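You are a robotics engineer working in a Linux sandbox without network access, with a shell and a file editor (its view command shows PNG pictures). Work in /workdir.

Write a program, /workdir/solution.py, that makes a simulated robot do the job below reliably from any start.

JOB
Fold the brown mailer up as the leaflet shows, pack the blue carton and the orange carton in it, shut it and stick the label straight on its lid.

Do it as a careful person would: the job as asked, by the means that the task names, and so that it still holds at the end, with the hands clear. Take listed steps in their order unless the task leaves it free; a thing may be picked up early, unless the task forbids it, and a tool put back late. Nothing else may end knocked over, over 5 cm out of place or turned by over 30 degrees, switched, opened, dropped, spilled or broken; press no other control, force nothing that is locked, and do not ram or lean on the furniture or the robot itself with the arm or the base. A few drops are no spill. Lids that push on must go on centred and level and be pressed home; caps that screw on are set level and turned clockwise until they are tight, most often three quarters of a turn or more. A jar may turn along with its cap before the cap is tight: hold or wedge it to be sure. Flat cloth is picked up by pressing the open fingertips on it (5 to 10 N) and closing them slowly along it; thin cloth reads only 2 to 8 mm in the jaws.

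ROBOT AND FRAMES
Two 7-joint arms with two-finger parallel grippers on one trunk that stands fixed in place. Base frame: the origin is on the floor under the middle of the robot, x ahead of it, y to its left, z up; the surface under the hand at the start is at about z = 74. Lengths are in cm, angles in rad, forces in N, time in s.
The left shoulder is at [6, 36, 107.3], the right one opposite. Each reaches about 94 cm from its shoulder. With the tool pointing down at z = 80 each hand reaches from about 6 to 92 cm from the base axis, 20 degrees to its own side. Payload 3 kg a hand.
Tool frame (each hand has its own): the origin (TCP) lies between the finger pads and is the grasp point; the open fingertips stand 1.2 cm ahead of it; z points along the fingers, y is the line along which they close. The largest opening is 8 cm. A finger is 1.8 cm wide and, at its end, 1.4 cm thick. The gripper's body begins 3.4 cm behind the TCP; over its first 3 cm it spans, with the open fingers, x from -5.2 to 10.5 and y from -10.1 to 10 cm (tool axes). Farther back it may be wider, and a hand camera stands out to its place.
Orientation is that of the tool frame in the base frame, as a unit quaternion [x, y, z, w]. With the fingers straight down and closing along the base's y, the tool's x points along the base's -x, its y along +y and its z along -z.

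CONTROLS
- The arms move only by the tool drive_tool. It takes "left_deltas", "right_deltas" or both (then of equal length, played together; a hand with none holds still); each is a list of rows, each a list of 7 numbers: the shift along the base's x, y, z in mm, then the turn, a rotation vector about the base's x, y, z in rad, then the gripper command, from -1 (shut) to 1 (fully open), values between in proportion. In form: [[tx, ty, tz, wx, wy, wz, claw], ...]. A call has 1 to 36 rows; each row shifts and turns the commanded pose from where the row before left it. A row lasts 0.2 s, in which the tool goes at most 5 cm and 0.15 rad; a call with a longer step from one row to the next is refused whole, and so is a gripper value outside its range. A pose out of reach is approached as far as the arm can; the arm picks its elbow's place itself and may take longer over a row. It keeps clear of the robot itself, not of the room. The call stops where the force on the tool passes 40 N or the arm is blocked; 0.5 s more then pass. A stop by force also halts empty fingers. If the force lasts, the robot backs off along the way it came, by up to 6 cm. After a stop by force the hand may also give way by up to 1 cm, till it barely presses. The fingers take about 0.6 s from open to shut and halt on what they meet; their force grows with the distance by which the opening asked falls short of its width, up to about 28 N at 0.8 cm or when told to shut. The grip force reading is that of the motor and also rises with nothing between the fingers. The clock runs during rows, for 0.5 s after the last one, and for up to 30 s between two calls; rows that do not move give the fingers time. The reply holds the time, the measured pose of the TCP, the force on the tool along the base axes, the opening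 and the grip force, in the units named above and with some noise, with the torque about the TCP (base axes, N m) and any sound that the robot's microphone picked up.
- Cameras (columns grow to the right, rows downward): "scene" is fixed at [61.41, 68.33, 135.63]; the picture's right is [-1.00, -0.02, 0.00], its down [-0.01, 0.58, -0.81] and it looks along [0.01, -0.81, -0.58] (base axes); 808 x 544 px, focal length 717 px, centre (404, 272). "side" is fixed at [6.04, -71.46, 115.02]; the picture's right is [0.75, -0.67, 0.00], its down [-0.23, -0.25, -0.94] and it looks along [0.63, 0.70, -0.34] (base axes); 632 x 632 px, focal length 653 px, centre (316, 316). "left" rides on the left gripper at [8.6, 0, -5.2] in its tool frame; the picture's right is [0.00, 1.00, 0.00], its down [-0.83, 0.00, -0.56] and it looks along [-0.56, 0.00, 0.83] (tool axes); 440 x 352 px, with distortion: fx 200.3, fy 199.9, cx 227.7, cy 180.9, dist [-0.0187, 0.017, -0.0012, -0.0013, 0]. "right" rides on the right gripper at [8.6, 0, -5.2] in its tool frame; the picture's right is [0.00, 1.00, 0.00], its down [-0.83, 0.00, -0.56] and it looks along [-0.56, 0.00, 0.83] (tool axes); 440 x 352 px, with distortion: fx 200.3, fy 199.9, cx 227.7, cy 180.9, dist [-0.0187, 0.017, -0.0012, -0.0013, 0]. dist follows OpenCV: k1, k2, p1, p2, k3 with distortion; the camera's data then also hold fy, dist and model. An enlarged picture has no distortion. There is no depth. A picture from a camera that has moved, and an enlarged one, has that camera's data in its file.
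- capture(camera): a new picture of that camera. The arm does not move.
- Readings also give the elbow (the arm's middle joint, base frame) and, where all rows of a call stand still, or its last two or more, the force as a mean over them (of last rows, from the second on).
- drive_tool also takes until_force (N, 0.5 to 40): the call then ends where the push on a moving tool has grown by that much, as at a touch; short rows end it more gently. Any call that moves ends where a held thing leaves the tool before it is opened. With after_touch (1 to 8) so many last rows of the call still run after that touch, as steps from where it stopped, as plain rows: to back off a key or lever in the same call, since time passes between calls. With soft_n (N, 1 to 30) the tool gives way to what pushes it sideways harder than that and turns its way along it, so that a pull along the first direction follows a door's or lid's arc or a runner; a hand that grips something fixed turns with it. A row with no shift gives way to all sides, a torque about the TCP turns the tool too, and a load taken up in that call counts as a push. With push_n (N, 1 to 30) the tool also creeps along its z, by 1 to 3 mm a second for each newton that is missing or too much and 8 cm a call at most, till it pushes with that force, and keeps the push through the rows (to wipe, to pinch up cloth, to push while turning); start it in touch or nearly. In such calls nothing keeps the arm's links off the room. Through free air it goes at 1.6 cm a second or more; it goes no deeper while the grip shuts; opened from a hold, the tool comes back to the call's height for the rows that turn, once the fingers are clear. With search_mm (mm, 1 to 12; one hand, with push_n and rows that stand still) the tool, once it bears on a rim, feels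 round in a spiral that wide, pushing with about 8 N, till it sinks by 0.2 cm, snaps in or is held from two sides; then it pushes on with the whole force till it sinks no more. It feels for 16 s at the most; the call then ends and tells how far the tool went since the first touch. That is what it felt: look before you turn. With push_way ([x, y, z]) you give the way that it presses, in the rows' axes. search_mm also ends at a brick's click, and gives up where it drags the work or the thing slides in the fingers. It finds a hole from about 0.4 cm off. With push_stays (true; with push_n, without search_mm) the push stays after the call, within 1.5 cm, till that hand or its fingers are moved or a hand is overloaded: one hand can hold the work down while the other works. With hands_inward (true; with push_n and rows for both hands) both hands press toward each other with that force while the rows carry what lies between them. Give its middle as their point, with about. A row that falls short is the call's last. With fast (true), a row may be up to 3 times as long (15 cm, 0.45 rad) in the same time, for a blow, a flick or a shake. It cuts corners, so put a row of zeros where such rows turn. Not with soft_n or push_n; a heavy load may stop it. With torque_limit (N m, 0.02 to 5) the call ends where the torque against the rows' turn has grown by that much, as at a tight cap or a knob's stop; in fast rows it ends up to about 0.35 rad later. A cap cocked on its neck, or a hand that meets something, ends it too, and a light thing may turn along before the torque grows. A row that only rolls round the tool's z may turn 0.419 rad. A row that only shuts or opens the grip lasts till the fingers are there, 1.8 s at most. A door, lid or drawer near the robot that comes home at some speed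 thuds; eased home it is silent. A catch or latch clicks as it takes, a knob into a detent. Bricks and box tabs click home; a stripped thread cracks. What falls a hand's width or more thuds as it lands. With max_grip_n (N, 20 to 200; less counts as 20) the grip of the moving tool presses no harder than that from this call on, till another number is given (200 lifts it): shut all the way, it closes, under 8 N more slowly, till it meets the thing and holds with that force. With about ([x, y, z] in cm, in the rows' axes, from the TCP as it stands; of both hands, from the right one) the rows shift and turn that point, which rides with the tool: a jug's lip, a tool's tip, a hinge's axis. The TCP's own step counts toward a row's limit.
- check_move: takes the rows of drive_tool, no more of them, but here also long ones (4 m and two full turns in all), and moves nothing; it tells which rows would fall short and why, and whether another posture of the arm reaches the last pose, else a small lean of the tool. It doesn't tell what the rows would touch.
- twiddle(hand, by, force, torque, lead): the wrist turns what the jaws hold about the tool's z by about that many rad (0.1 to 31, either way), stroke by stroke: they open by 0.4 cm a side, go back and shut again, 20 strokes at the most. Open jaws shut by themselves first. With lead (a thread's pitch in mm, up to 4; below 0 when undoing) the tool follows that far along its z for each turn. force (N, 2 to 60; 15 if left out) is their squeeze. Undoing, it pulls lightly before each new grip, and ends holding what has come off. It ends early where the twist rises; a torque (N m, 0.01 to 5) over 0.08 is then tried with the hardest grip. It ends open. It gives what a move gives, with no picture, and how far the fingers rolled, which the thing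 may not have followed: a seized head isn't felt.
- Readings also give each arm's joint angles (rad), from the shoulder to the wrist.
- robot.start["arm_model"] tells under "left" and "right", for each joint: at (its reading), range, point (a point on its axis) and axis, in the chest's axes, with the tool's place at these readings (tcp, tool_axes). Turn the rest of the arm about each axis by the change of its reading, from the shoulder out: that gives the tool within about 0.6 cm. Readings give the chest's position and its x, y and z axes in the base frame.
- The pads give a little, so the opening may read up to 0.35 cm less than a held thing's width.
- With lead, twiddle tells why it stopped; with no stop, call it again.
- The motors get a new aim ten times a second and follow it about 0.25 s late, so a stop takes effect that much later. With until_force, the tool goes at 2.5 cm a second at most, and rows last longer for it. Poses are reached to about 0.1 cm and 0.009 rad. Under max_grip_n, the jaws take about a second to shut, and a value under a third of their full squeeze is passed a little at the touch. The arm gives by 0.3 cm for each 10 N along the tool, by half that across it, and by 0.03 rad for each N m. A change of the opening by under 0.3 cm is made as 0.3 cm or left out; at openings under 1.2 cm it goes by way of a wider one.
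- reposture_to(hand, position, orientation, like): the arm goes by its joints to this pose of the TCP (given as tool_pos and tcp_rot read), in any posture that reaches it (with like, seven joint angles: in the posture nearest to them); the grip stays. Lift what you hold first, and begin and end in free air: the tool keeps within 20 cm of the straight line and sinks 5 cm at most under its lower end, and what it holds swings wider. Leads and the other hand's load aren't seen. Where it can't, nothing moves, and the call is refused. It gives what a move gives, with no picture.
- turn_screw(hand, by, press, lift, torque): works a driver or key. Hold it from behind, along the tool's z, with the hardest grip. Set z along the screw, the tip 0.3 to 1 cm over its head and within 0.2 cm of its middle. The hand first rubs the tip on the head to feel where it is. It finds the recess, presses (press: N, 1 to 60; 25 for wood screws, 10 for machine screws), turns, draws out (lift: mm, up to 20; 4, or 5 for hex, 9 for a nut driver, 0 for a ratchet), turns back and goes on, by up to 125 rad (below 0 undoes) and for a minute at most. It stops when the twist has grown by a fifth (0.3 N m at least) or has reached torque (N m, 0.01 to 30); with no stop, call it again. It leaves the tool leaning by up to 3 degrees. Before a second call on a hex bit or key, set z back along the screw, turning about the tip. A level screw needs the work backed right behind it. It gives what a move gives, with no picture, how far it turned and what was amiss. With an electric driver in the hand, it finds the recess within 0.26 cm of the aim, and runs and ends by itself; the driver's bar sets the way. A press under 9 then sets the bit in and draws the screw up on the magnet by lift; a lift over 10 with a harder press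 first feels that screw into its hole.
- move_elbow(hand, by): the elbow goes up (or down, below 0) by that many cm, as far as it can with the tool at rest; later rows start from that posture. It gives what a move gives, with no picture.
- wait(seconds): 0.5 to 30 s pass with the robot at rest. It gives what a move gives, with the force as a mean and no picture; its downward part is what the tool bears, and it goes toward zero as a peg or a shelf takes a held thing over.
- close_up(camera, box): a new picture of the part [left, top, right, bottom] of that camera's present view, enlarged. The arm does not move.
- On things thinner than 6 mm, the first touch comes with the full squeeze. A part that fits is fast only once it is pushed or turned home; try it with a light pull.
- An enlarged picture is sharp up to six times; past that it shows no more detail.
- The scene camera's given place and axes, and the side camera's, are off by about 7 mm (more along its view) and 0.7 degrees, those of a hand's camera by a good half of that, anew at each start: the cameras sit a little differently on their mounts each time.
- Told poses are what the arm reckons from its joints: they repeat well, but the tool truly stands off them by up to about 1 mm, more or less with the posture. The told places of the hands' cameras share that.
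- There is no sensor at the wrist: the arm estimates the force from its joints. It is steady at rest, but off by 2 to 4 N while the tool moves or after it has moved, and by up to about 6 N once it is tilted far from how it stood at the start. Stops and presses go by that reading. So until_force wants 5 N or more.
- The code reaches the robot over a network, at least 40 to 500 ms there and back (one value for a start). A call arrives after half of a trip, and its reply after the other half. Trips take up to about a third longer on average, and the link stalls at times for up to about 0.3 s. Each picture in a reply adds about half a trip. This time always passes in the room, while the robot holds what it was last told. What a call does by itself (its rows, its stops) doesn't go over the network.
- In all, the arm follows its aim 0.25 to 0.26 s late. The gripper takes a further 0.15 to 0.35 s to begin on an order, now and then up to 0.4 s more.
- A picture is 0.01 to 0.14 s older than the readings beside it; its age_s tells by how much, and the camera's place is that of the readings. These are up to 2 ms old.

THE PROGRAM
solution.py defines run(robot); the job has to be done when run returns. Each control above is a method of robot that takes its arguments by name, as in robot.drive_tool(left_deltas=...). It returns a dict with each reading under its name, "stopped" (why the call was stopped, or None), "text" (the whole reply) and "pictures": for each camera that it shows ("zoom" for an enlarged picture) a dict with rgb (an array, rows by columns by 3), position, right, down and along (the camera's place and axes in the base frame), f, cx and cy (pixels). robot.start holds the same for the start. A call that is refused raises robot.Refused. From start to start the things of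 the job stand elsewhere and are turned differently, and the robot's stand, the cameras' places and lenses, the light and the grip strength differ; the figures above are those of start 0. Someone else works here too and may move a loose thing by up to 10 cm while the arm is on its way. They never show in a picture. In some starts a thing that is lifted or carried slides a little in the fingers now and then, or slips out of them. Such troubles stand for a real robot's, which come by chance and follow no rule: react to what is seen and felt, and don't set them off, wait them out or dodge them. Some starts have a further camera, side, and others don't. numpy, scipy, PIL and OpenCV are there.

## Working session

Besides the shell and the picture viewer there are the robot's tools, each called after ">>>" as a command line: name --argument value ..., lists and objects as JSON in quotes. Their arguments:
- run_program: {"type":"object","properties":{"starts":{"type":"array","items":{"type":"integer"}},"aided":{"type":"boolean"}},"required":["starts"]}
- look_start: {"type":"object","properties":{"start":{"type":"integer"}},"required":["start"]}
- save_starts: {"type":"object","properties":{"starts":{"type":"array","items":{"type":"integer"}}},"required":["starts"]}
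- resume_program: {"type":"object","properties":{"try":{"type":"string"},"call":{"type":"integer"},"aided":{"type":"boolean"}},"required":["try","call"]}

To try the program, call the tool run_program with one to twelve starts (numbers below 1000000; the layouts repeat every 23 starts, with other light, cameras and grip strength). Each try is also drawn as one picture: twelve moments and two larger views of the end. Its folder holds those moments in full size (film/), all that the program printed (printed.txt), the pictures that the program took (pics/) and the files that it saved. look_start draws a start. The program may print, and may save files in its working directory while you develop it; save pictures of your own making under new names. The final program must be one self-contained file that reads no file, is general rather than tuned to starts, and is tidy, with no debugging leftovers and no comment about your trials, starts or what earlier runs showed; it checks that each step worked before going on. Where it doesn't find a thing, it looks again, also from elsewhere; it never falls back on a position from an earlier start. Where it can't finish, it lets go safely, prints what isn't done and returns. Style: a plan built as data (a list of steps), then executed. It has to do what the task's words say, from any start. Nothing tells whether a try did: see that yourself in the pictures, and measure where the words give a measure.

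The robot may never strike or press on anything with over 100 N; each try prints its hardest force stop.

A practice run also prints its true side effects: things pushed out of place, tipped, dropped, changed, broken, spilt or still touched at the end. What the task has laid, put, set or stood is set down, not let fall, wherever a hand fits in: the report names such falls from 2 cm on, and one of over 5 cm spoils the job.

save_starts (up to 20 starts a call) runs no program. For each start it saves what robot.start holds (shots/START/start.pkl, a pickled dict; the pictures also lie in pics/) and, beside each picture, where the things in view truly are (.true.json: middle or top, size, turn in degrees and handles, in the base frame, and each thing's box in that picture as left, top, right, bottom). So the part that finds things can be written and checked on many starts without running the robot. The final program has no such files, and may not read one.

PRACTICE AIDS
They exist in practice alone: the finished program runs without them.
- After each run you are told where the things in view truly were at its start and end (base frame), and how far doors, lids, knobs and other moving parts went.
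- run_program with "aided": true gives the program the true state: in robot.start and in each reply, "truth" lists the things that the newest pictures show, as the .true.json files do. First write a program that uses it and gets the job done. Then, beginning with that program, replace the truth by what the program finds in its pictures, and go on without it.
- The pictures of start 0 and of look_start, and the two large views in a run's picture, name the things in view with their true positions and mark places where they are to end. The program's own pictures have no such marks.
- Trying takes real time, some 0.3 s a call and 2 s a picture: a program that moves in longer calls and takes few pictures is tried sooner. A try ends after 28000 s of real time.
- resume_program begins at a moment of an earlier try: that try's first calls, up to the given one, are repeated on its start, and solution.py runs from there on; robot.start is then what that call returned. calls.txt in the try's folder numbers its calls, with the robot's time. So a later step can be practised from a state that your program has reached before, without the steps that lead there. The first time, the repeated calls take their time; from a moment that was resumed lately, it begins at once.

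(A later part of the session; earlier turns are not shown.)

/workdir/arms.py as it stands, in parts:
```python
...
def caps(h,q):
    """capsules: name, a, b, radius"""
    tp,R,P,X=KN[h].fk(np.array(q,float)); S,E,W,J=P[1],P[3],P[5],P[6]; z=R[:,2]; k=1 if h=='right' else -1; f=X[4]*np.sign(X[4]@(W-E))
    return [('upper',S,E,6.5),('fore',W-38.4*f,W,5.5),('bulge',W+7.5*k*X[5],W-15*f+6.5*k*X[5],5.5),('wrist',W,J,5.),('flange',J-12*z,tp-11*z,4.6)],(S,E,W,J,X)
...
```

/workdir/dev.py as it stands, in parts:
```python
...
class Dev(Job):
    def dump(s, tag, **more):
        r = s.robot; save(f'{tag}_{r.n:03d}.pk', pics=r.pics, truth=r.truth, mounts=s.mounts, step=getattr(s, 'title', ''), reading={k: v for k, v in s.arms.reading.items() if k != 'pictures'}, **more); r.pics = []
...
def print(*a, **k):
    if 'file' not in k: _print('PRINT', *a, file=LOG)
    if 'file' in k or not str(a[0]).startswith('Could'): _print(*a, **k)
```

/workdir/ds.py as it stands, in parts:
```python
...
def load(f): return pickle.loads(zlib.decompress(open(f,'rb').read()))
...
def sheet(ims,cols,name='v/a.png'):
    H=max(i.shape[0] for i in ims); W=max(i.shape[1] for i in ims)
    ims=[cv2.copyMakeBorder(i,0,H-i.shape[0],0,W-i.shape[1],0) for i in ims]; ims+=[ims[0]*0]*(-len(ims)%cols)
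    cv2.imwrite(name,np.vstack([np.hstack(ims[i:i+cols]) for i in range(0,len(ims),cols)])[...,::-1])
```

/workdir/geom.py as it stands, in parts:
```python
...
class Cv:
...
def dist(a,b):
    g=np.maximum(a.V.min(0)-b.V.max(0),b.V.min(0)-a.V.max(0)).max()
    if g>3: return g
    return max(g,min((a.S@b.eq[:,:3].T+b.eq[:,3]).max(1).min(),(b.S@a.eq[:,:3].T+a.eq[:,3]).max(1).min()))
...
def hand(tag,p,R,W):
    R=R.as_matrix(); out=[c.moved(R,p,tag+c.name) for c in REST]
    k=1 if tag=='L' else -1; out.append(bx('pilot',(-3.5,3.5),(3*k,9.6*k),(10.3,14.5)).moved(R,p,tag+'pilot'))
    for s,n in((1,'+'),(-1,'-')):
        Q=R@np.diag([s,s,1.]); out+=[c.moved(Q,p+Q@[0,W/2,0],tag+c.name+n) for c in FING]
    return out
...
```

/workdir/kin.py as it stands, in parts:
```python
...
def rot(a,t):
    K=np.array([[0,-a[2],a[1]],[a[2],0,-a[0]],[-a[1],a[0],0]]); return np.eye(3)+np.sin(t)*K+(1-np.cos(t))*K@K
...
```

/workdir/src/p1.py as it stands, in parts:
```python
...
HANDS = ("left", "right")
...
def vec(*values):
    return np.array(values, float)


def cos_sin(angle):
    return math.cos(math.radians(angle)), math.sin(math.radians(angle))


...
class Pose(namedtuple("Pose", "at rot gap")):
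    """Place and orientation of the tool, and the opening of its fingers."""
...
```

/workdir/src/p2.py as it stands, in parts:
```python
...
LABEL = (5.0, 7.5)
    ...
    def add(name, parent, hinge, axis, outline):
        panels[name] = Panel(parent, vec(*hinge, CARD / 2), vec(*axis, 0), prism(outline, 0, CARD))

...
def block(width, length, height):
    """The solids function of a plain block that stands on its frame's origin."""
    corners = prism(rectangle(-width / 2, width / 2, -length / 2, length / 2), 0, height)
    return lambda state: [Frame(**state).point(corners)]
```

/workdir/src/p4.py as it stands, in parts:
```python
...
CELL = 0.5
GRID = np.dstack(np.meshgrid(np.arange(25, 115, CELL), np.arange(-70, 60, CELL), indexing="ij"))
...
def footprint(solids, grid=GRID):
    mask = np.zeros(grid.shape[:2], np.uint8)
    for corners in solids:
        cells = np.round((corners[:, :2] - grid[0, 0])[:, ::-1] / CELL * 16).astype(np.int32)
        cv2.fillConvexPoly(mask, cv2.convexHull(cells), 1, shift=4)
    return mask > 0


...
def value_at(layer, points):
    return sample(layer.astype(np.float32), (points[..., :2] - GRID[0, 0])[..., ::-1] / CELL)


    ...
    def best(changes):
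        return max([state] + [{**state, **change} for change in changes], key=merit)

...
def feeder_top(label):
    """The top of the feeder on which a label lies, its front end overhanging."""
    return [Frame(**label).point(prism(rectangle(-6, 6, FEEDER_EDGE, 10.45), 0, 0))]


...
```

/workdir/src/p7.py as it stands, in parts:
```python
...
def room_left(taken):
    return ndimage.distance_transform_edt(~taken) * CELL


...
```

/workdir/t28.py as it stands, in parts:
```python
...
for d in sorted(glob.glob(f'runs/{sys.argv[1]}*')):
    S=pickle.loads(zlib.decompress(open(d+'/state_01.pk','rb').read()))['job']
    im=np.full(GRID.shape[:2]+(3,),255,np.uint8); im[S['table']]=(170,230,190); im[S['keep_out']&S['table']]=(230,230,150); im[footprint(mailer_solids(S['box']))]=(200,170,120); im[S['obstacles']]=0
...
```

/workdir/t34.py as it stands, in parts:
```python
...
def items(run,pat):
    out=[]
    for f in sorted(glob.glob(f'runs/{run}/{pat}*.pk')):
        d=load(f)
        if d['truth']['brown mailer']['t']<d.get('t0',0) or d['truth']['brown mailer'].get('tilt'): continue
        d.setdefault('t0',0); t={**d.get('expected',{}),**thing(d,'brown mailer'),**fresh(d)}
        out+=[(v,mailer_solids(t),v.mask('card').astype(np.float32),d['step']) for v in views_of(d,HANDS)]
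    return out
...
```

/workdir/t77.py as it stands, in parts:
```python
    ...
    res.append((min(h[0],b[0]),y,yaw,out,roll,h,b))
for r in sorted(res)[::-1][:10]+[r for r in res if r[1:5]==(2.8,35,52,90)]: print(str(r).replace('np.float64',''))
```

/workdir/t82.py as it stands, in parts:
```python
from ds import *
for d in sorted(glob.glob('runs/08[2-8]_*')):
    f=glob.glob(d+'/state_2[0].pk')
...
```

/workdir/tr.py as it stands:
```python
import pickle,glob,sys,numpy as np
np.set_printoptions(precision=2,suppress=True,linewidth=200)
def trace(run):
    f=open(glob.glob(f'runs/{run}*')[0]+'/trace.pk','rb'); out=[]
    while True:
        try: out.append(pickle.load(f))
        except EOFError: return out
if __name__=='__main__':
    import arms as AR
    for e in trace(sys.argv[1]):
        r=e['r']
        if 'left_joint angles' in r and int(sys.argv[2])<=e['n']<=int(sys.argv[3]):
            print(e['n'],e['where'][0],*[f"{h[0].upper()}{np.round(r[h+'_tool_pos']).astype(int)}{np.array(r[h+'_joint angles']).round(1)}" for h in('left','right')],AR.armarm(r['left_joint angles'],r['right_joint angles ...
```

View /workdir/v/a.png

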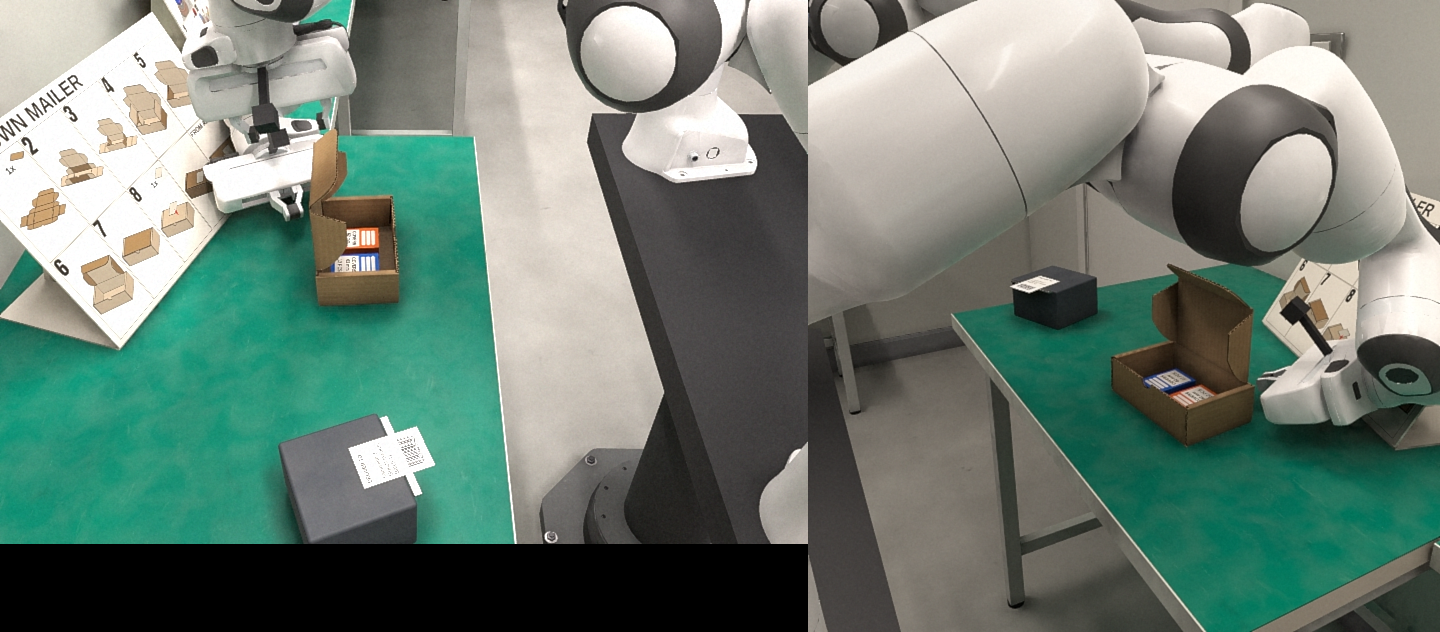

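```bash
cd /workdir; sed -n 1,57p src/p7.py; cat dry.py | head -70; ls shots | head -30 | tr '\n' ' '; python3 - <<'E'
import json,glob
f=sorted(glob.glob('/workdir/shots/15/pics/*scene*.true.json'))
print(f)
for t in json.load(open(f[0])) if f else []:
    if 'mailer' not in str(t.get('name')): print(t)
E
```

```text
# ---------------------------------------------------------------- where to work

FACING = -90
OVERHANG_SETBACK = 6.7
BENCH_DISTANCES = (57, 58.5, 61)
SPIN_CENTRE = vec(0, 6.3, 0)
NOOKS = {"front": (13.55, -5.3), "back": (13.55, 5.3), "tuck": (7.25, 21.15)}
NOOK_PAIRS = [("front", "back"), ("back", "front"), ("front", "tuck"), ("tuck", "front")]
HAND_OUTLINE = np.array([(x, y, -3.4) for x in (-2.9, 2.9) for y in steps(-10.3, 10.3, 2.5)]
                        + [(x, y, -5) for x in steps(-5.3, 11.3, 2.5) for y in (-1.5, 1.5)])
SOLE_CLEARANCE = 0.13
SOLE = np.array([(x, y, 1.2) for x in steps(-0.9, 0.9, 0.15) for y in steps(-1.35, 1.35, 0.15)])

# What the mailer and the hands sweep over, at the table's edge and at the bench: first
# at the height of tall things, then at the height of the cartons.
EDGE_SWEEP = [rectangle(-31, 0, -3, 3), rectangle(-25, 22, -11, 11), rectangle(0, 32, 0, 28)]
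BENCH_SWEEP = [rectangle(-31, 31, -7, 5), rectangle(-26, 26, -13, 13), rectangle(0, 30, 0, 22)]
CLOSING_SWEEP = [rectangle(-11, 11, -13, 13), rectangle(0, 30, 0, 22)]
EDGE_LOW_SWEEP = [rectangle(0, 28, 10, 20.5)]
CARRY_SWEEP = [rectangle(-21, 21, -6, 7)]
BENCH_LOW_SWEEP = [rectangle(-20, 21, -13, 16), rectangle(0, 30, -3.5, 2.5)]


def room_left(taken):
    return ndimage.distance_transform_edt(~taken) * CELL


def raised_panels(box):
    return footprint([corners for corners in mailer_solids(box) if corners[:, 2].max() > box["z"] + 3])


def swept(outlines, *states):
    """The cells under these outlines as their frame goes straight from state to state."""
    return footprint([np.vstack([Frame(**state).point(prism(outline, 0, 0)) for state in states])
                      for outline in outlines])


def slide_route(box, site):
    """The flat mailer's states as it is shifted, turned on a spot within easy reach, and put on the site."""
    def line(first, last):
        return np.linspace(first, last, 1 + math.ceil(np.linalg.norm(last - first) / 1.5))

    start, end = (Frame(**state).point(SPIN_CENTRE) for state in (box, site))
    turn = wrap(site["yaw"] - box["yaw"])
    spot = end - X * np.clip(end[0] - 55, 0, 6) * (abs(turn) > 15)
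    marks = [(centre, box["yaw"]) for centre in line(start, spot)]
    marks += [(spot, box["yaw"] + angle) for angle in steps(0, turn, 4)[1:]]
    marks += [(centre, box["yaw"] + turn) for centre in line(spot, end)[1:]]
    return [dict(zip("xyz", centre - about(Z, yaw).apply(SPIN_CENTRE)), yaw=yaw) for centre, yaw in marks]


def slide_sweep(box, site):
    flat = np.vstack([panel.corners for panel in PANELS.values()])
    return footprint([Frame(**state).point(flat) for state in slide_route(box, site)])


"""offline dry run: kinematics + clearances"""
import sys,pickle,glob
for f in sorted(glob.glob('src/p*.py')): exec(compile(open(f).read(),f,'exec'))
import arms as AR, geom
np.set_printoptions(precision=2,suppress=True,linewidth=200)
LAY=pickle.load(open('v/layouts.pkl','rb'))
EDGE=[44,39,43,44,39,44,49,43,49,44,49,44,44,44,49,39,39,49,54,39,44,49,44]
ENDS=[(-54,35),(-41,44),(-46,40),(-41,45),(-51,35),(-55,30),(-50,35),(-51,34),(-41,45),(-55,32),(-41,45),(-55,35),(-55,30),(-56,30),(-46,39),(-40,45),(-45,39),(-48,39),(-37,48),(-54,35),(-46,40),(-52,34),(-41,41)]
SHORT={'front':'fw','back':'bw','lid':'l','tuck':'tf'}
for sd in HANDS:
    for k,v in {'front ear':'fe','back ear':'be','outer':'ow','top':'wt','inner':'iw','wing':'lw'}.items(): SHORT[f'{sd} {k}']=sd[0]+v
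class Fake:
    class Refused(Exception): pass
    def __init__(s,n):
        S=pickle.load(open(f'shots/{n}/start.pkl','rb')); s.t=0; s.log=[]; s.step=''; s.tag=''
        s.p={h:Pose(vec(*S[h+'_tool_pos']),Rotation.from_quat(S[h+'_tcp_rot']),8) for h in HANDS}; s.q={h:vec(*S[h+'_joint angles']) for h in HANDS}; s.start=s.read()
    def read(s):
        r=dict(stopped=None,text='',t=s.t)
        for h in HANDS: r.update({h+'_tool_pos':s.p[h].at,h+'_tcp_rot':s.p[h].rot.as_quat(),h+'_grip_width':s.p[h].gap,h+'_joint angles':s.q[h]})
        return r
    def drive_tool(s,**kw):
        rows={h:kw[h+'_deltas'] for h in HANDS if h+'_deltas' in kw}
        f=sys._getframe()
        while f.f_back and not(f.f_code.co_filename.endswith('p8.py') and f.f_code.co_name!='move'): f=f.f_back
        for i in range(len(next(iter(rows.values())))):
            err={}
            for h in rows:
                r=vec(*rows[h][i]); assert np.linalg.norm(r[:3])<=50 and np.linalg.norm(r[3:6])<=.15,r
                s.p[h]=Pose(s.p[h].at+r[:3]/10,Rotation.from_rotvec(r[3:6])*s.p[h].rot,r[6]*4+4); s.q[h],err[h]=AR.KN[h].ik(s.p[h].at,s.p[h].rot,s.q[h],n=12)
            s.t+=.2; s.log.append(dict(step=s.step,line=f.f_lineno,p=dict(s.p),q=dict(s.q),err=err,box=dict(s.job.box or {}),pre=s.pre))
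        s.t+=.8; return s.read()
    def wait(s,seconds): s.t+=seconds; return s.read()
    def reposture_to(s,hand,position,orientation,like): s.q[hand],e=AR.KN[hand].ik(s.p[hand].at,s.p[hand].rot,like); s.t+=3; return s.read()
def st(t,z=74): return dict(x=t['centre'][0],y=t['centre'][1],z=z,yaw=t['yaw'])
class Dry(Job):
    def survey(s):
        n=s.n; T=LAY[n]; s.box=st(T['brown mailer']); s.cartons={c:st(T[c+' carton']) for c in CARTON_SLOTS}; s.label=st(T['label'],81.5); s.edge=EDGE[n]
        s.table=(GRID[...,0]>s.edge)&(GRID[...,1]>ENDS[n][0])&(GRID[...,1]<ENDS[n][1])
        S=pickle.load(open(f'shots/{n}/start.pkl','rb')); v=[View(c,p) for c,p in S['pictures'].items()]
        near=footprint(mailer_solids(s.box)+[block(*CARTON)(c)[0] for c in s.cartons.values()])
        s.leaf=ndimage.binary_opening(s.table&(from_above(v,'table',74)==0)&(room_left(near)>2)&(GRID[...,0]>s.edge+36)&(from_above(v[:1],'white',74)>0),iterations=1)
        s.obstacles=s.leaf|footprint(block(*LABEL,0)(s.label)+feeder_top(s.label))
        s.site,s.bench,s.keep_out=choose_sites(s.box,s.edge,s.table,s.obstacles,s.cartons)
        if s.force: s.site.update(y=s.force[1]); s.bench.update(x=s.force[0],y=s.force[1])
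        s.places=dict(edge=s.site,bench=s.bench,packing=s.bench,closing=closing_place(s.site,s.bench,s.obstacles)); s.stuck=False
    def see_label(s): Job.see_label(s); return not s.arms.kept_shut
    def is_inside(s,c): return False
    def look(s): s.go_home(); s.note_locks()
    def capture(s,c): return None
    def is_packed(s,c): return c in s.packed
    def pack(s,c): Job.pack(s,c); s.packed.add(c)
    def label_is_on(s): return s.stuck
    def lay_label(s): Job.lay_label(s); s.stuck=True
    def check_carton_held(s): pass
    def confirm(s,*h): pass
    def press_side(s,h): Job.press_side(s,h); s.arms.clicks+=1
    def shut_lid(s): s.box['lid']=-2; Job.shut_lid(s)
def dry(n,force=None,upto=99):
    r=Fake(n); j=r.job=Dry(r); j.n=n; j.force=force
    G=globals(); G['find_carton']=lambda v,c,z,w:j.cartons[c]; G['find_label_near']=lambda *a:j.label
    pose=j.arms.pose; j.arms.pose=lambda h:(lambda p:p.opened(.3) if p.gap<.01 else p)(pose(h))
    def feel(h,goal,speed=1.5): j.arms.move({h:[goal.shifted(z=.58 if r.step.startswith('slide') else .7)]},speed)
    j.arms.feel=feel; count={}
    for s in make_plan(j)[:upto]:
        r.step=s.title
        for k in range(s.tries):
            if s.done(): break
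            r.pre=dict(j.box or {}); count[s.title]=k+1
            try:
                if s.place and not j.is_at(s.place): j.carry(s.place); j.look()
0 1 10 11 12 13 14 15 16 17 18 19 2 20 21 22 3 4 5 6 7 8 9 ['/workdir/shots/15/pics/000_scene.true.json']Traceback (most recent call last):
  File "<stdin>", line 5, in <module>
AttributeError: 'str' object has no attribute 'get'
```

```bash
cd /workdir; python3 - <<'E'
import json,glob,pickle
LAY=pickle.load(open('v/layouts.pkl','rb'))
print([k for k in LAY[15] if 'mailer' not in k])
d=json.load(open('/workdir/shots/15/pics/000_scene.true.json')); print(type(d), list(d)[:5] if isinstance(d,dict) else '')
E
cat arms.py; sed -n 70,120p dry.py
```

```text
['blue carton', 'orange carton', 'label', 'label feeder']
<class 'dict'> ['time_s', 'things']
import numpy as np
from kin import Kin
KN={h:Kin(h) for h in('left','right')}
def caps(h,q):
    """capsules: name, a, b, radius"""
    tp,R,P,X=KN[h].fk(np.array(q,float)); S,E,W,J=P[1],P[3],P[5],P[6]; z=R[:,2]; k=1 if h=='right' else -1; f=X[4]*np.sign(X[4]@(W-E))
    return [('upper',S,E,6.5),('fore',W-38.4*f,W,5.5),('bulge',W+7.5*k*X[5],W-15*f+6.5*k*X[5],5.5),('wrist',W,J,5.),('flange',J-12*z,tp-11*z,4.6)],(S,E,W,J,X)
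def segd(a,b,c,d,n=25):
    t=np.linspace(0,1,n)[:,None]; U=a+(b-a)*t; V=c+(d-c)*t; return np.linalg.norm(U[:,None]-V[None],axis=2).min()
def armarm(ql,qr): return sorted((round(float(segd(a[1],a[2],b[1],b[2])-a[3]-b[3]),1),a[0],b[0]) for a in caps('left',ql)[0] for b in caps('right',qr)[0])[:3]
def solve(h,p,R,q0=None):
    k=1 if h=='right' else -1; az=np.arctan2(p[1]+36*k,p[0]-6)
    if q0 is None:
        up=-R.apply([0,0,1]); from scipy.spatial.transform import Rotation as Ro
        ax=np.cross(up,[0,0,1]); n=np.linalg.norm(ax); x=-(Ro.from_rotvec(ax/max(n,1e-9)*np.arctan2(n,up[2]))*R).apply([1,0,0]); yaw=(np.arctan2(x[1],x[0])-k*1.3+np.pi)%(2*np.pi)+k*1.3-np.pi
        q0=[k*az,.2,0,1.95,0,1.,k*(az-yaw)]
    return KN[h].ik(p,R,q0)
def report(B,L=None,R=None,prev=None):
    Q={}; out=''
    for h,q in(('left',L),('right',R)):
        if q is None: continue
        Q[h],e=solve(h,B.P(q[0]),B.R*q[1],prev and prev.get(h)); m=KN[h].margin(Q[h]); low=min((min(c[1][2],c[2][2])-c[3]-74,c[0]) for c in caps(h,Q[h])[0])
        out+=f"{h[0]}{Q[h].round(1)} e={e:.1f} m={m.min():.2f}@{m.argmin()+1} low={low[0]:.0f} "
    if len(Q)==2: out+=str(armarm(Q['left'],Q['right'])[0])
    return out,Q
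if __name__=='__main__':
    np.set_printoptions(precision=2,suppress=True,linewidth=200)
    ql=[0.447,0.349,0.145,2.203,-0.087,0.597,0.653]; qr=[0.101,1.485,1.126,0.813,-0.86,1.484,-2.358]
    for h,q in(('left',ql),('right',qr)):
        tp,R,P,X=KN[h].fk(np.array(q)); print(tp,'\n',np.c_[P,X])
    print(armarm(ql,qr))
    print(caps('right',[0.311,0.986,-0.096,1.295,0.122,0.845,0.611])[0][1])
                if s.place and not j.is_at(s.place): j.carry(s.place); j.look()
                s.action()
            except Trouble as e: print('   TROUBLE',s.title,e); return r,j,count
            j.look()
    return r,j,count
def kin_report(r):
    out={}
    for e in r.log:
        k=(e['step'][:22],e['line'])
        for h,x in e['err'].items():
            m=AR.KN[h].margin(e['q'][h])
            if x>.3 or m.min()<.03: out[k+(h[0],'reach')]=max(out.get(k+(h[0],'reach'),(0,)),(round(x,1),f'q{m.argmin()+1}'))
    for e in r.log[::3]:
        d=AR.armarm(e['q']['left'],e['q']['right'])[0]; k=(e['step'][:22],e['line'],'arms')
        if d[0]<2: out[k]=min(out.get(k,(9,)),d)
    return out
if __name__=='__main__':
    for n in map(int,sys.argv[1:]):
        r,j,c=dry(n); print(n,f"site {j.site['x']:.0f},{j.site['y']} bench {j.bench['x']:.0f} t={r.t:.0f}",{k.split()[0]+k.split()[2][0]:v for k,v in c.items() if k.startswith(('move','slide'))},'blocked',((swept(EDGE_SWEEP,j.site)|swept(BENCH_SWEEP,j.site,j.bench))&j.obstacles).sum())
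        for k,v in kin_report(r).items(): print('    ',k,v)
```

```bash
cd /workdir; cat > t84.py <<'E'
from ds import *
import arms as AR, os
from tr import trace
ims=[]; seen=set()
for d in sorted(glob.glob('runs/08[2-8]_*'),reverse=True):
    n=int(d.split('start')[1])%23
    if n in seen or not os.path.exists(d+'/state_20.pk') or not os.path.exists(d+'/state_01.pk'): continue
    seen.add(n); J=load(d+'/state_01.pk')['job']; ob=J['obstacles']&~ndimage.binary_dilation(footprint(block(*LABEL,0)(J['label'])+feeder_top(J['label'])),iterations=8)
    room=room_left(ob); best={}
    im=np.dstack([J['table']*60+ob*190]*3).astype(np.uint8); im=cv2.resize(im,None,fx=1.3,fy=1.3)
    def px(p): return tuple(int(v) for v in ((np.array(p[:2])-GRID[0,0])/CELL*1.3)[::-1])
    for e in trace(d[5:]):
        r=e['r']
        if 'left_joint angles' not in r or not e['where']: continue
        for h in HANDS:
            C,_=AR.caps(h,r[h+'_joint angles']); rot=Rotation.from_quat(r[h+'_tcp_rot']); p=vec(*r[h+'_tool_pos'])
            C=C[1:]+[('body',p+rot.apply([0,-8,-7]),p+rot.apply([0,8,-7]),3)]
            for nm,a,b,rad in C:
                P=np.linspace(a,b,9); P=P[P[:,2]-rad<74+16]
                if not len(P): continue
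                c=value_at(room,P).min()-rad; k=e['where'][0].split(':')[0]
                if c<best.get(k,(99,))[0]: best[k]=(round(c,1),h[0]+nm,round(P[value_at(room,P).argmin(),2]-74))
                if k=='shut_lid' and h=='right':
                    for q in P: cv2.circle(im,px(q),int(rad/CELL*1.3),(255,0,0),1)
    print(n,d[5:],'site %.0f,%.0f'%(J['places']['edge']['x'],J['places']['edge']['y']),'close %.0f,%.0f'%(J['places']['closing']['x'],J['places']['closing']['y']),{k:v for k,v in best.items() if v[0]<3})
    cv2.putText(im,str(n),(4,14),0,.5,(255,255,0),1); ims.append((n,im))
sheet([i for n,i in sorted(ims,key=lambda t:t[0])],4)
E
python3 t84.py | sort -n | sed 's/np.float64//g' | cut -c1-260; grep -n "GRID =" -B2 -A3 src/p*.py
```

```text
0 088_start299 site 51,-8 close 57,-5 {'raise_back': (np.float32(2.3), 'rbody', 7), 'fold_wing': (np.float32(0.1), 'rbody', 14), 'shut_lid': (np.float32(1.9), 'rbody', 12)}
1 085_start277 site 46,2 close 57,2 {}
2 085_start278 site 51,-8 close 57,-5 {}
3 085_start279 site 51,8 close 57,8 {}
4 087_start280 site 46,-8 close 57,-5 {}
5 088_start304 site 51,-24 close 57,-5 {}
6 085_start282 site 56,-8 close 57,-5 {}
7 085_start283 site 51,-8 close 57,-5 {}
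8 087_start284 site 56,2 close 57,2 {}
9 085_start285 site 51,-24 close 57,-9 {}
10 085_start286 site 56,10 close 57,10 {}
11 085_start287 site 51,-8 close 57,-5 {}
12 088_start288 site 51,-14 close 57,-5 {'grasp': (np.float32(2.9), 'rbody', 9), 'park': (np.float32(1.0), 'rbody', 12), 'set_down': (np.float32(1.0), 'rbody', 9)}
13 088_start289 site 51,-12 close 57,-5 {}
14 088_start290 site 56,-8 close 57,-5 {}
15 088_start291 site 46,-6 close 57,-5 {'raise_back': (np.float32(1.6), 'rbody', 7), 'let_go': (np.float32(-5.0), 'rwrist', 11), 'fold_wing': (np.float32(-3.0), 'rbody', 15), 'shut_lid': (np.float32(-4.6), 'rflange', 11), 'stick_label': (np.float32(-1.1), 'rfl
16 088_start292 site 46,-14 close 57,-5 {'grasp': (np.float32(2.2), 'rwrist', 14), 'let_go': (np.float32(2.2), 'rwrist', 14), 'slide': (np.float32(2.3), 'rwrist', 11), 'raise_back': (np.float32(2.6), 'rbody', 7), 'fold_wing': (np.float32(-2.1), 'rbody', 15), '
17 088_start293 site 56,6 close 57,6 {}
18 088_start294 site 61,8 close 61,8 {}
19 088_start295 site 46,-24 close 57,-9 {}
20 088_start296 site 51,-8 close 57,-5 {'fold_wing': (np.float32(2.0), 'rbody', 15)}
21 087_start297 site 56,-8 close 57,-5 {}
22 088_start298 site 51,8 close 57,8 {}
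src/p4.py-3-
src/p4.py-4-CELL = 0.5
src/p4.py:5:GRID = np.dstack(np.meshgrid(np.arange(25, 115, CELL), np.arange(-70, 60, CELL), indexing="ij"))
src/p4.py-6-STAMP = np.dstack(np.meshgrid(*[np.arange(-48, 48.1, CELL)] * 2, indexing="ij"))
src/p4.py-7-
src/p4.py-8-
```

View /workdir/v/a.png

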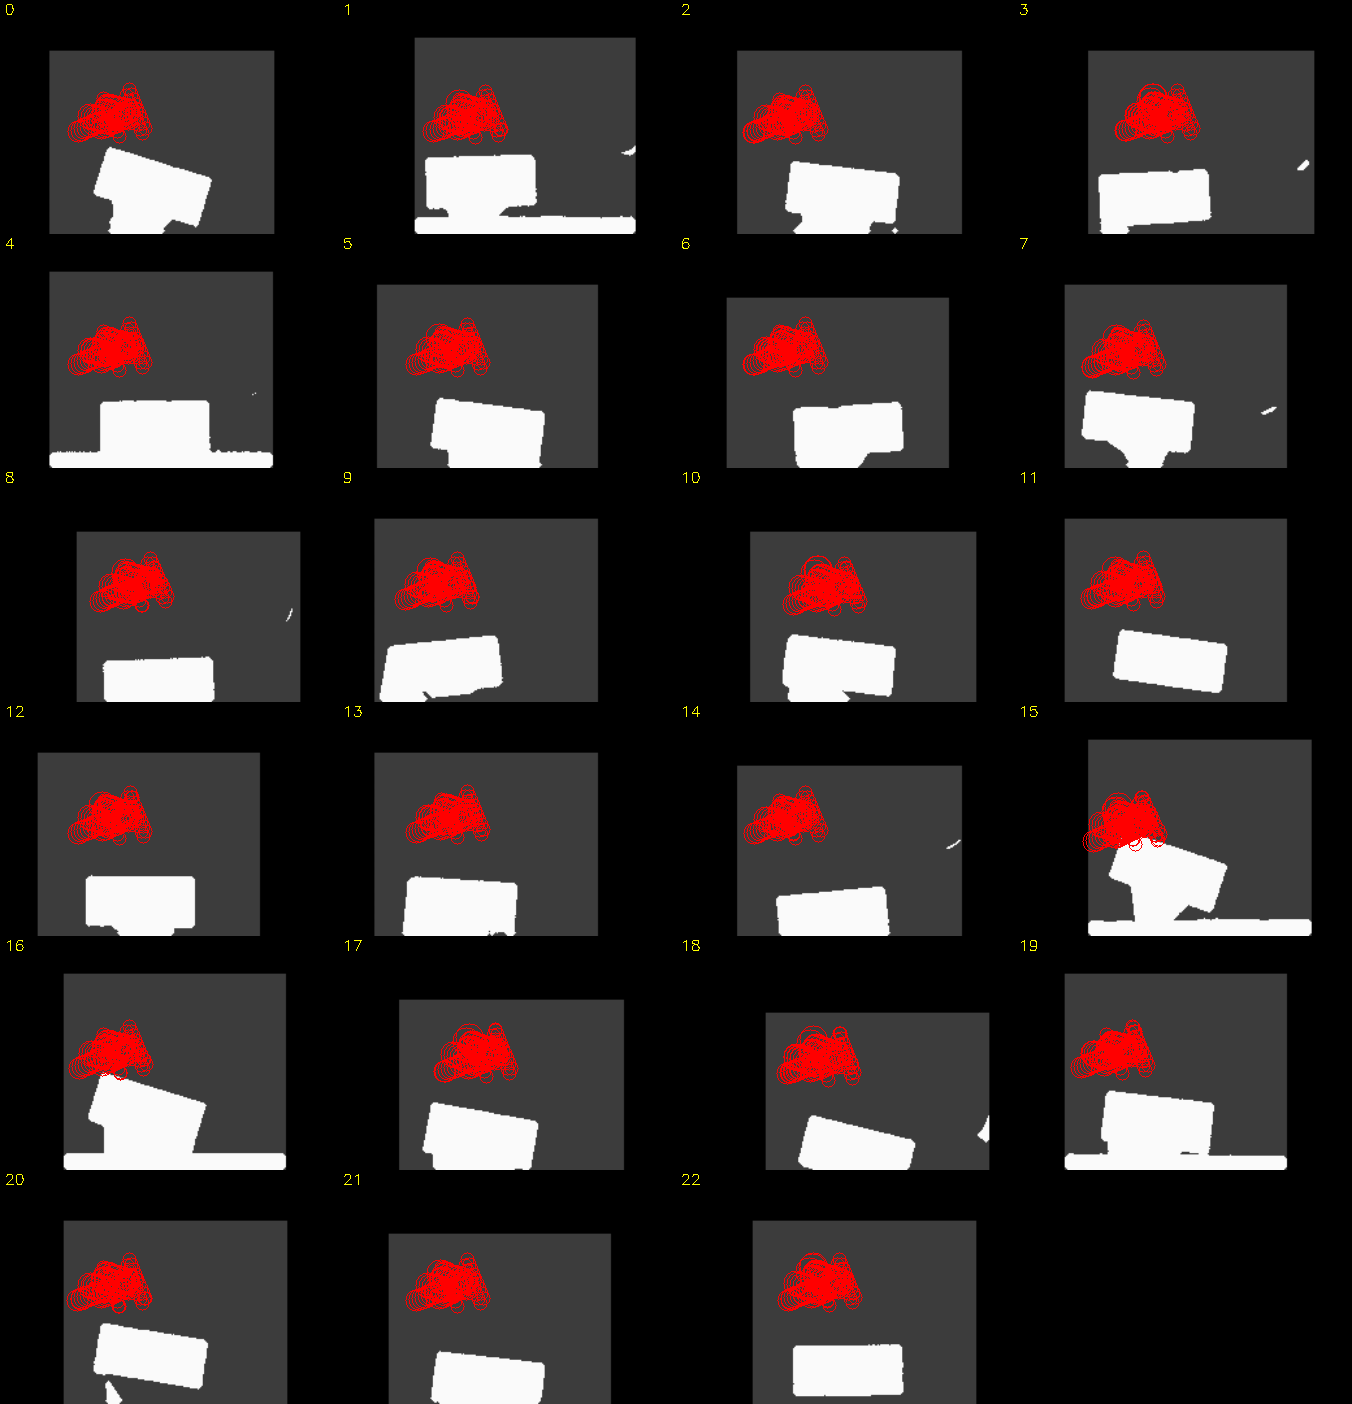

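```bash
cd /workdir; cat src/p3.py | sed -n 1,75p; python3 - <<'E'
import cv2
a=cv2.imread('/workdir/shots/10/pics/000_scene.png'); cv2.imwrite('/workdir/v/a.png',cv2.resize(a[60:480,40:400],None,fx=2,fy=2))
E
```

```text
# ---------------------------------------------------------------- pictures

COLOURS = {  # ranges of hue, saturation and brightness in a white-balanced picture
    "card": ((20, 55), (0.2, 0.66), (0.08, 1.5)),
    "table": ((135, 190), (0.3, 1.0), (0.08, 1.5)),
    "orange": ((5, 28), (0.58, 1.0), (0.15, 1.5)),
    "blue": ((205, 240), (0.35, 1.0), (0.3, 1.5)),
    "white": ((0, 360), (0.0, 0.16), (0.5, 1.5)),
    "dark": ((0, 360), (0.0, 0.45), (0.0, 0.45)),
}
NEAR = 6.0
EDGE_FRINGE = 0.4  # pixels by which a blurred border seems to lie inside the true one


def sample(image, pixels):
    """The image's values at these pixels, interpolated."""
    flat = np.ascontiguousarray(pixels, np.float32).reshape(-1, pixels.shape[-2], 2)
    values = cv2.remap(image, flat, None, cv2.INTER_LINEAR, borderMode=cv2.BORDER_REPLICATE)
    return values.reshape(pixels.shape[:-1] + image.shape[2:])


class View:
    """A picture, freed of distortion and colour cast, and the camera that took it."""

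    def __init__(self, camera, picture, mount=np.zeros(6)):
        self.camera, self.mount = camera, mount
        self.focal = vec(picture["f"], picture.get("fy", picture["f"]))
        self.centre = vec(picture["cx"], picture["cy"]) - 0.5
        self.position = vec(*picture["position"])
        self.axes = np.array([picture["right"], picture["down"], picture["along"]], float)
        rgb = picture["rgb"].astype(np.float32) / 255
        if "dist" in picture:
            lens = np.vstack([np.c_[np.diag(self.focal), self.centre], Z])
            maps = cv2.initUndistortRectifyMap(lens, vec(*picture["dist"]), None, lens,
                                               rgb.shape[1::-1], cv2.CV_32FC1)
            rgb = cv2.remap(rgb, *maps, cv2.INTER_LINEAR, borderMode=cv2.BORDER_REPLICATE)
        _, saturation, value = cv2.split(cv2.cvtColor(rgb, cv2.COLOR_RGB2HSV))
        greys = rgb[(saturation < 0.2) & (value > 0.25) & (value < 0.95)]
        if len(greys) > 500:
            rgb = rgb / np.median(greys / greys.mean(1, keepdims=True), 0)
        self.rgb = cv2.GaussianBlur(rgb, (0, 0), 0.6)
        self.hsv = cv2.cvtColor(self.rgb, cv2.COLOR_RGB2HSV)
        self.size = vec(*rgb.shape[1::-1])

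    def mask(self, colour):
        low, high = np.array(COLOURS[colour]).T
        return ((self.hsv >= low) & (self.hsv <= high)).all(2)

    def placement(self, error=0):
        """The camera's position and axes, its mount being off by a shift and a turn."""
        mount = self.mount + error
        turn = cv2.Rodrigues(np.radians(mount[3:]))[0]
        return self.position + mount[:3] @ self.axes, turn.T @ self.axes

    def project(self, points, error=0):
        position, axes = self.placement(error)
        local = (points - position) @ axes.T
        return self.centre + self.focal * local[..., :2] / np.maximum(local[..., 2:], NEAR)

    def holds(self, pixels, border=3):
        return ((pixels >= border) & (pixels <= self.size - 1 - border)).all(-1)

    def draw(self, solids):
        mask = np.zeros(self.rgb.shape[:2], np.uint8)
        for corners in solids:
            hull = cv2.convexHull(np.round(self.project(corners) * 16).astype(np.int32))
            cv2.fillConvexPoly(mask, hull, 1, shift=4)
        return mask

    def render(self, panels):
        """For each pixel, which of these thin solids is the nearest there, counting from 1."""
        position, axes = self.placement()
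        numbers, nearest = np.zeros(self.rgb.shape[:2], np.uint8), np.full(self.rgb.shape[:2], 999, np.float32)
        for number, corners in enumerate(panels, 1):
            mask, local = self.draw([corners]), (corners - position) @ axes.T
```

View /workdir/v/a.png

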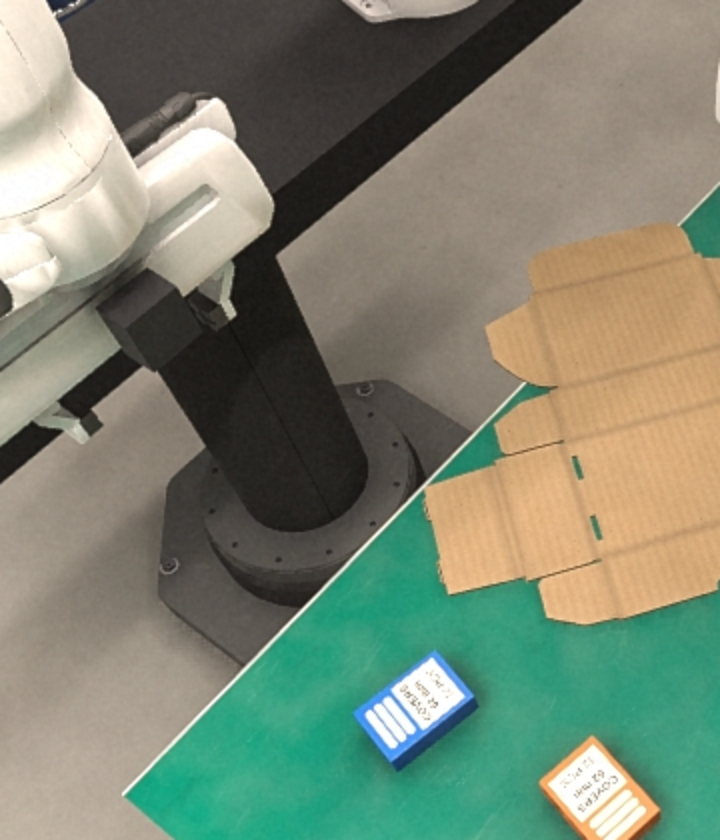

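```bash
cd /workdir; python3 - <<'E'
import json,numpy as np
c=json.load(open('runs/088_start291/pics/363_scene.json')); print(c)
c=c.get('camera',c) if isinstance(c.get('camera'),dict) else c
p=np.array(c['position']); A=np.array([c['right'],c['down'],c['along']])
def ray(u,v): return np.array([(u-c['cx'])/c['f'],(v-c['cy'])/c['f'],1])@A
def onz(u,v,z=74): r=ray(u,v); return p+r*(z-p[2])/r[2]
a,b=onz(119,348),onz(222,232); d=(b-a)/np.linalg.norm(b-a); print(a,b,'back foot',onz(1,316))
r=ray(1,236); q=p+r*((a-p)@d)/(r@d); print(q,q-a,np.degrees(np.arctan2(q[2]-74,np.linalg.norm((q-a)[:2]))))
E
```

```text
{'position': [49.15, 76.91, 146.69], 'right': [-0.9998, -0.0207, 0.0], 'down': [-0.0138, 0.6656, -0.7462], 'along': [0.0155, -0.746, -0.6657], 'f': 742.0, 'cx': 404.0, 'cy': 272.0, 'age_s': 0.088}
[88.14366886 11.29728109 74.        ] [ 79.5378994 -13.3670113  74.       ] back foot [106.25155261   5.72113786  74.        ]
[99.99752193  7.16128055 89.44924016] [11.85385307 -4.13600054 15.44924016] 50.90125802627998
```

```bash
cd /workdir; cat > leaf.py <<'E'
from ds import *
import geom, os
from tr import trace
def leaflet(J):
    ob=J['obstacles']&~ndimage.binary_dilation(footprint(block(*LABEL,0)(J['label'])+feeder_top(J['label'])),iterations=8)
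    ob=ndimage.binary_opening(ob,iterations=6); P=GRID[ob]; best=None
    for a in np.arange(-25,25,.5):
        n=vec(*cos_sin(a)); d=P@n; c=(d<np.percentile(d,.05)+1.5).sum()
        if best is None or c>best[0]: best=(c,a,n,np.percentile(d,.05))
    c,a,n,d0=best; t=vec(-n[1],n[0]); Q=P[(P@n<d0+8)]@t; lo,hi=Q.min()-.3,Q.max()+.3; d0-=.25
    return geom.Cv('leaf',[(*(n*(d0+dd)+t*s),74+z) for s in(lo,hi) for dd,z in((0,0),(18.7,23),(19,0))]),(a,n*d0+t*lo,hi-lo)
def poses(run):
    last=None
    for e in trace(run):
        r=e['r']
        if 'left_tool_pos' not in r: continue
        now={h:Pose(vec(*r[h+'_tool_pos']),Rotation.from_quat(r[h+'_tcp_rot']),r[h+'_grip_width']) for h in HANDS}
        for h in HANDS:
            if last and h+'_deltas' in e['kw']:
                p=last[h]
                for q in e['kw'][h+'_deltas']:
                    p=Pose(p.at+vec(*q[:3])/10,Rotation.from_rotvec(q[3:6])*p.rot,q[6]*4+4); yield e,h,p
        last=now
def gap(h,p,L):
    if (L.eq[:,:3]@p.at+L.eq[:,3]).max()>28: return 9,''
    return min((geom.dist(c,L),c.name) for c in geom.hand(h[0].upper(),p.at,p.rot,p.gap))
if __name__=='__main__':
    seen=set(); out={}
    for d in sorted(glob.glob('runs/08[2-8]_*'),reverse=True):
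        n=int(d.split('start')[1])%23
        if n in seen or not os.path.exists(d+'/state_20.pk') or not os.path.exists(d+'/state_01.pk'): continue
        seen.add(n); J=load(d+'/state_01.pk')['job']; L,info=leaflet(J); best={}; out[n]=(d,L,J)
        for e,h,p in poses(d[5:]):
            if not e['where']: continue
            g=gap(h,p,L); k=e['where'][0].split(':')[0]
            if g[0]<min(3,best.get(k,(9,))[0]): best[k]=(round(float(g[0]),1),g[1])
        print(n,'a %.0f corner %s w %.0f'%info,best)
    pickle.dump({n:(d,L.V,{k:J[k] for k in('obstacles','places','table','label')}) for n,(d,L,J) in out.items()},open('v/leaves.pkl','wb'))
E
time python3 leaf.py | sort -n | cut -c1-260
```

```text
0 a -17 corner [ 80.69 -29.08] w 43 {'raise_back': (2.9, 'Rbody')}
1 a 2 corner [ 85.05 -36.98] w 43 {}
2 a -7 corner [ 86.29 -26.16] w 43 {}
3 a 3 corner [ 91.7  -38.16] w 43 {}
4 a 0 corner [ 88.83 -31.87] w 42 {}
5 a -8 corner [ 87.39 -32.43] w 43 {'grasp': (2.3, 'Rtip-')}
6 a 3 corner [ 91.36 -25.57] w 42 {}
7 a -6 corner [ 84.48 -42.56] w 43 {}
8 a 2 corner [ 98.68 -30.95] w 43 {}
9 a 6 corner [ 93.23 -53.12] w 45 {}
10 a -6 corner [ 88.32 -27.54] w 43 {}
11 a -8 corner [ 86.46 -29.88] w 43 {}
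12 a -0 corner [ 91.42 -37.27] w 42 {}
13 a -4 corner [ 91.46 -43.58] w 43 {}
14 a 6 corner [ 99.32 -32.16] w 43 {}
15 a -18 corner [ 73.69 -28.04] w 43 {'raise_back': (2.4, 'Rbody'), 'fold_back': (2.8, 'Rbody'), 'fold_wing': (1.8, 'Rbody'), 'shut_lid': (-1.1, 'Rbody'), 'let_go': (-2.3, 'Rbody'), 'go_home': (-0.1, 'Rbody')}
16 a -17 corner [ 76.65 -31.22] w 43 {}
17 a -10 corner [ 88.18 -34.45] w 43 {}
18 a -14 corner [ 93.1  -19.09] w 43 {}
19 a -6 corner [ 83.89 -34.99] w 42 {}
20 a -10 corner [ 83.11 -31.65] w 43 {}
21 a -6 corner [ 94.03 -32.57] w 43 {}
22 a 1 corner [ 92.3  -25.44] w 43 {}
real	0m14.932s
user	0m15.014s
sys	0m0.100s
```

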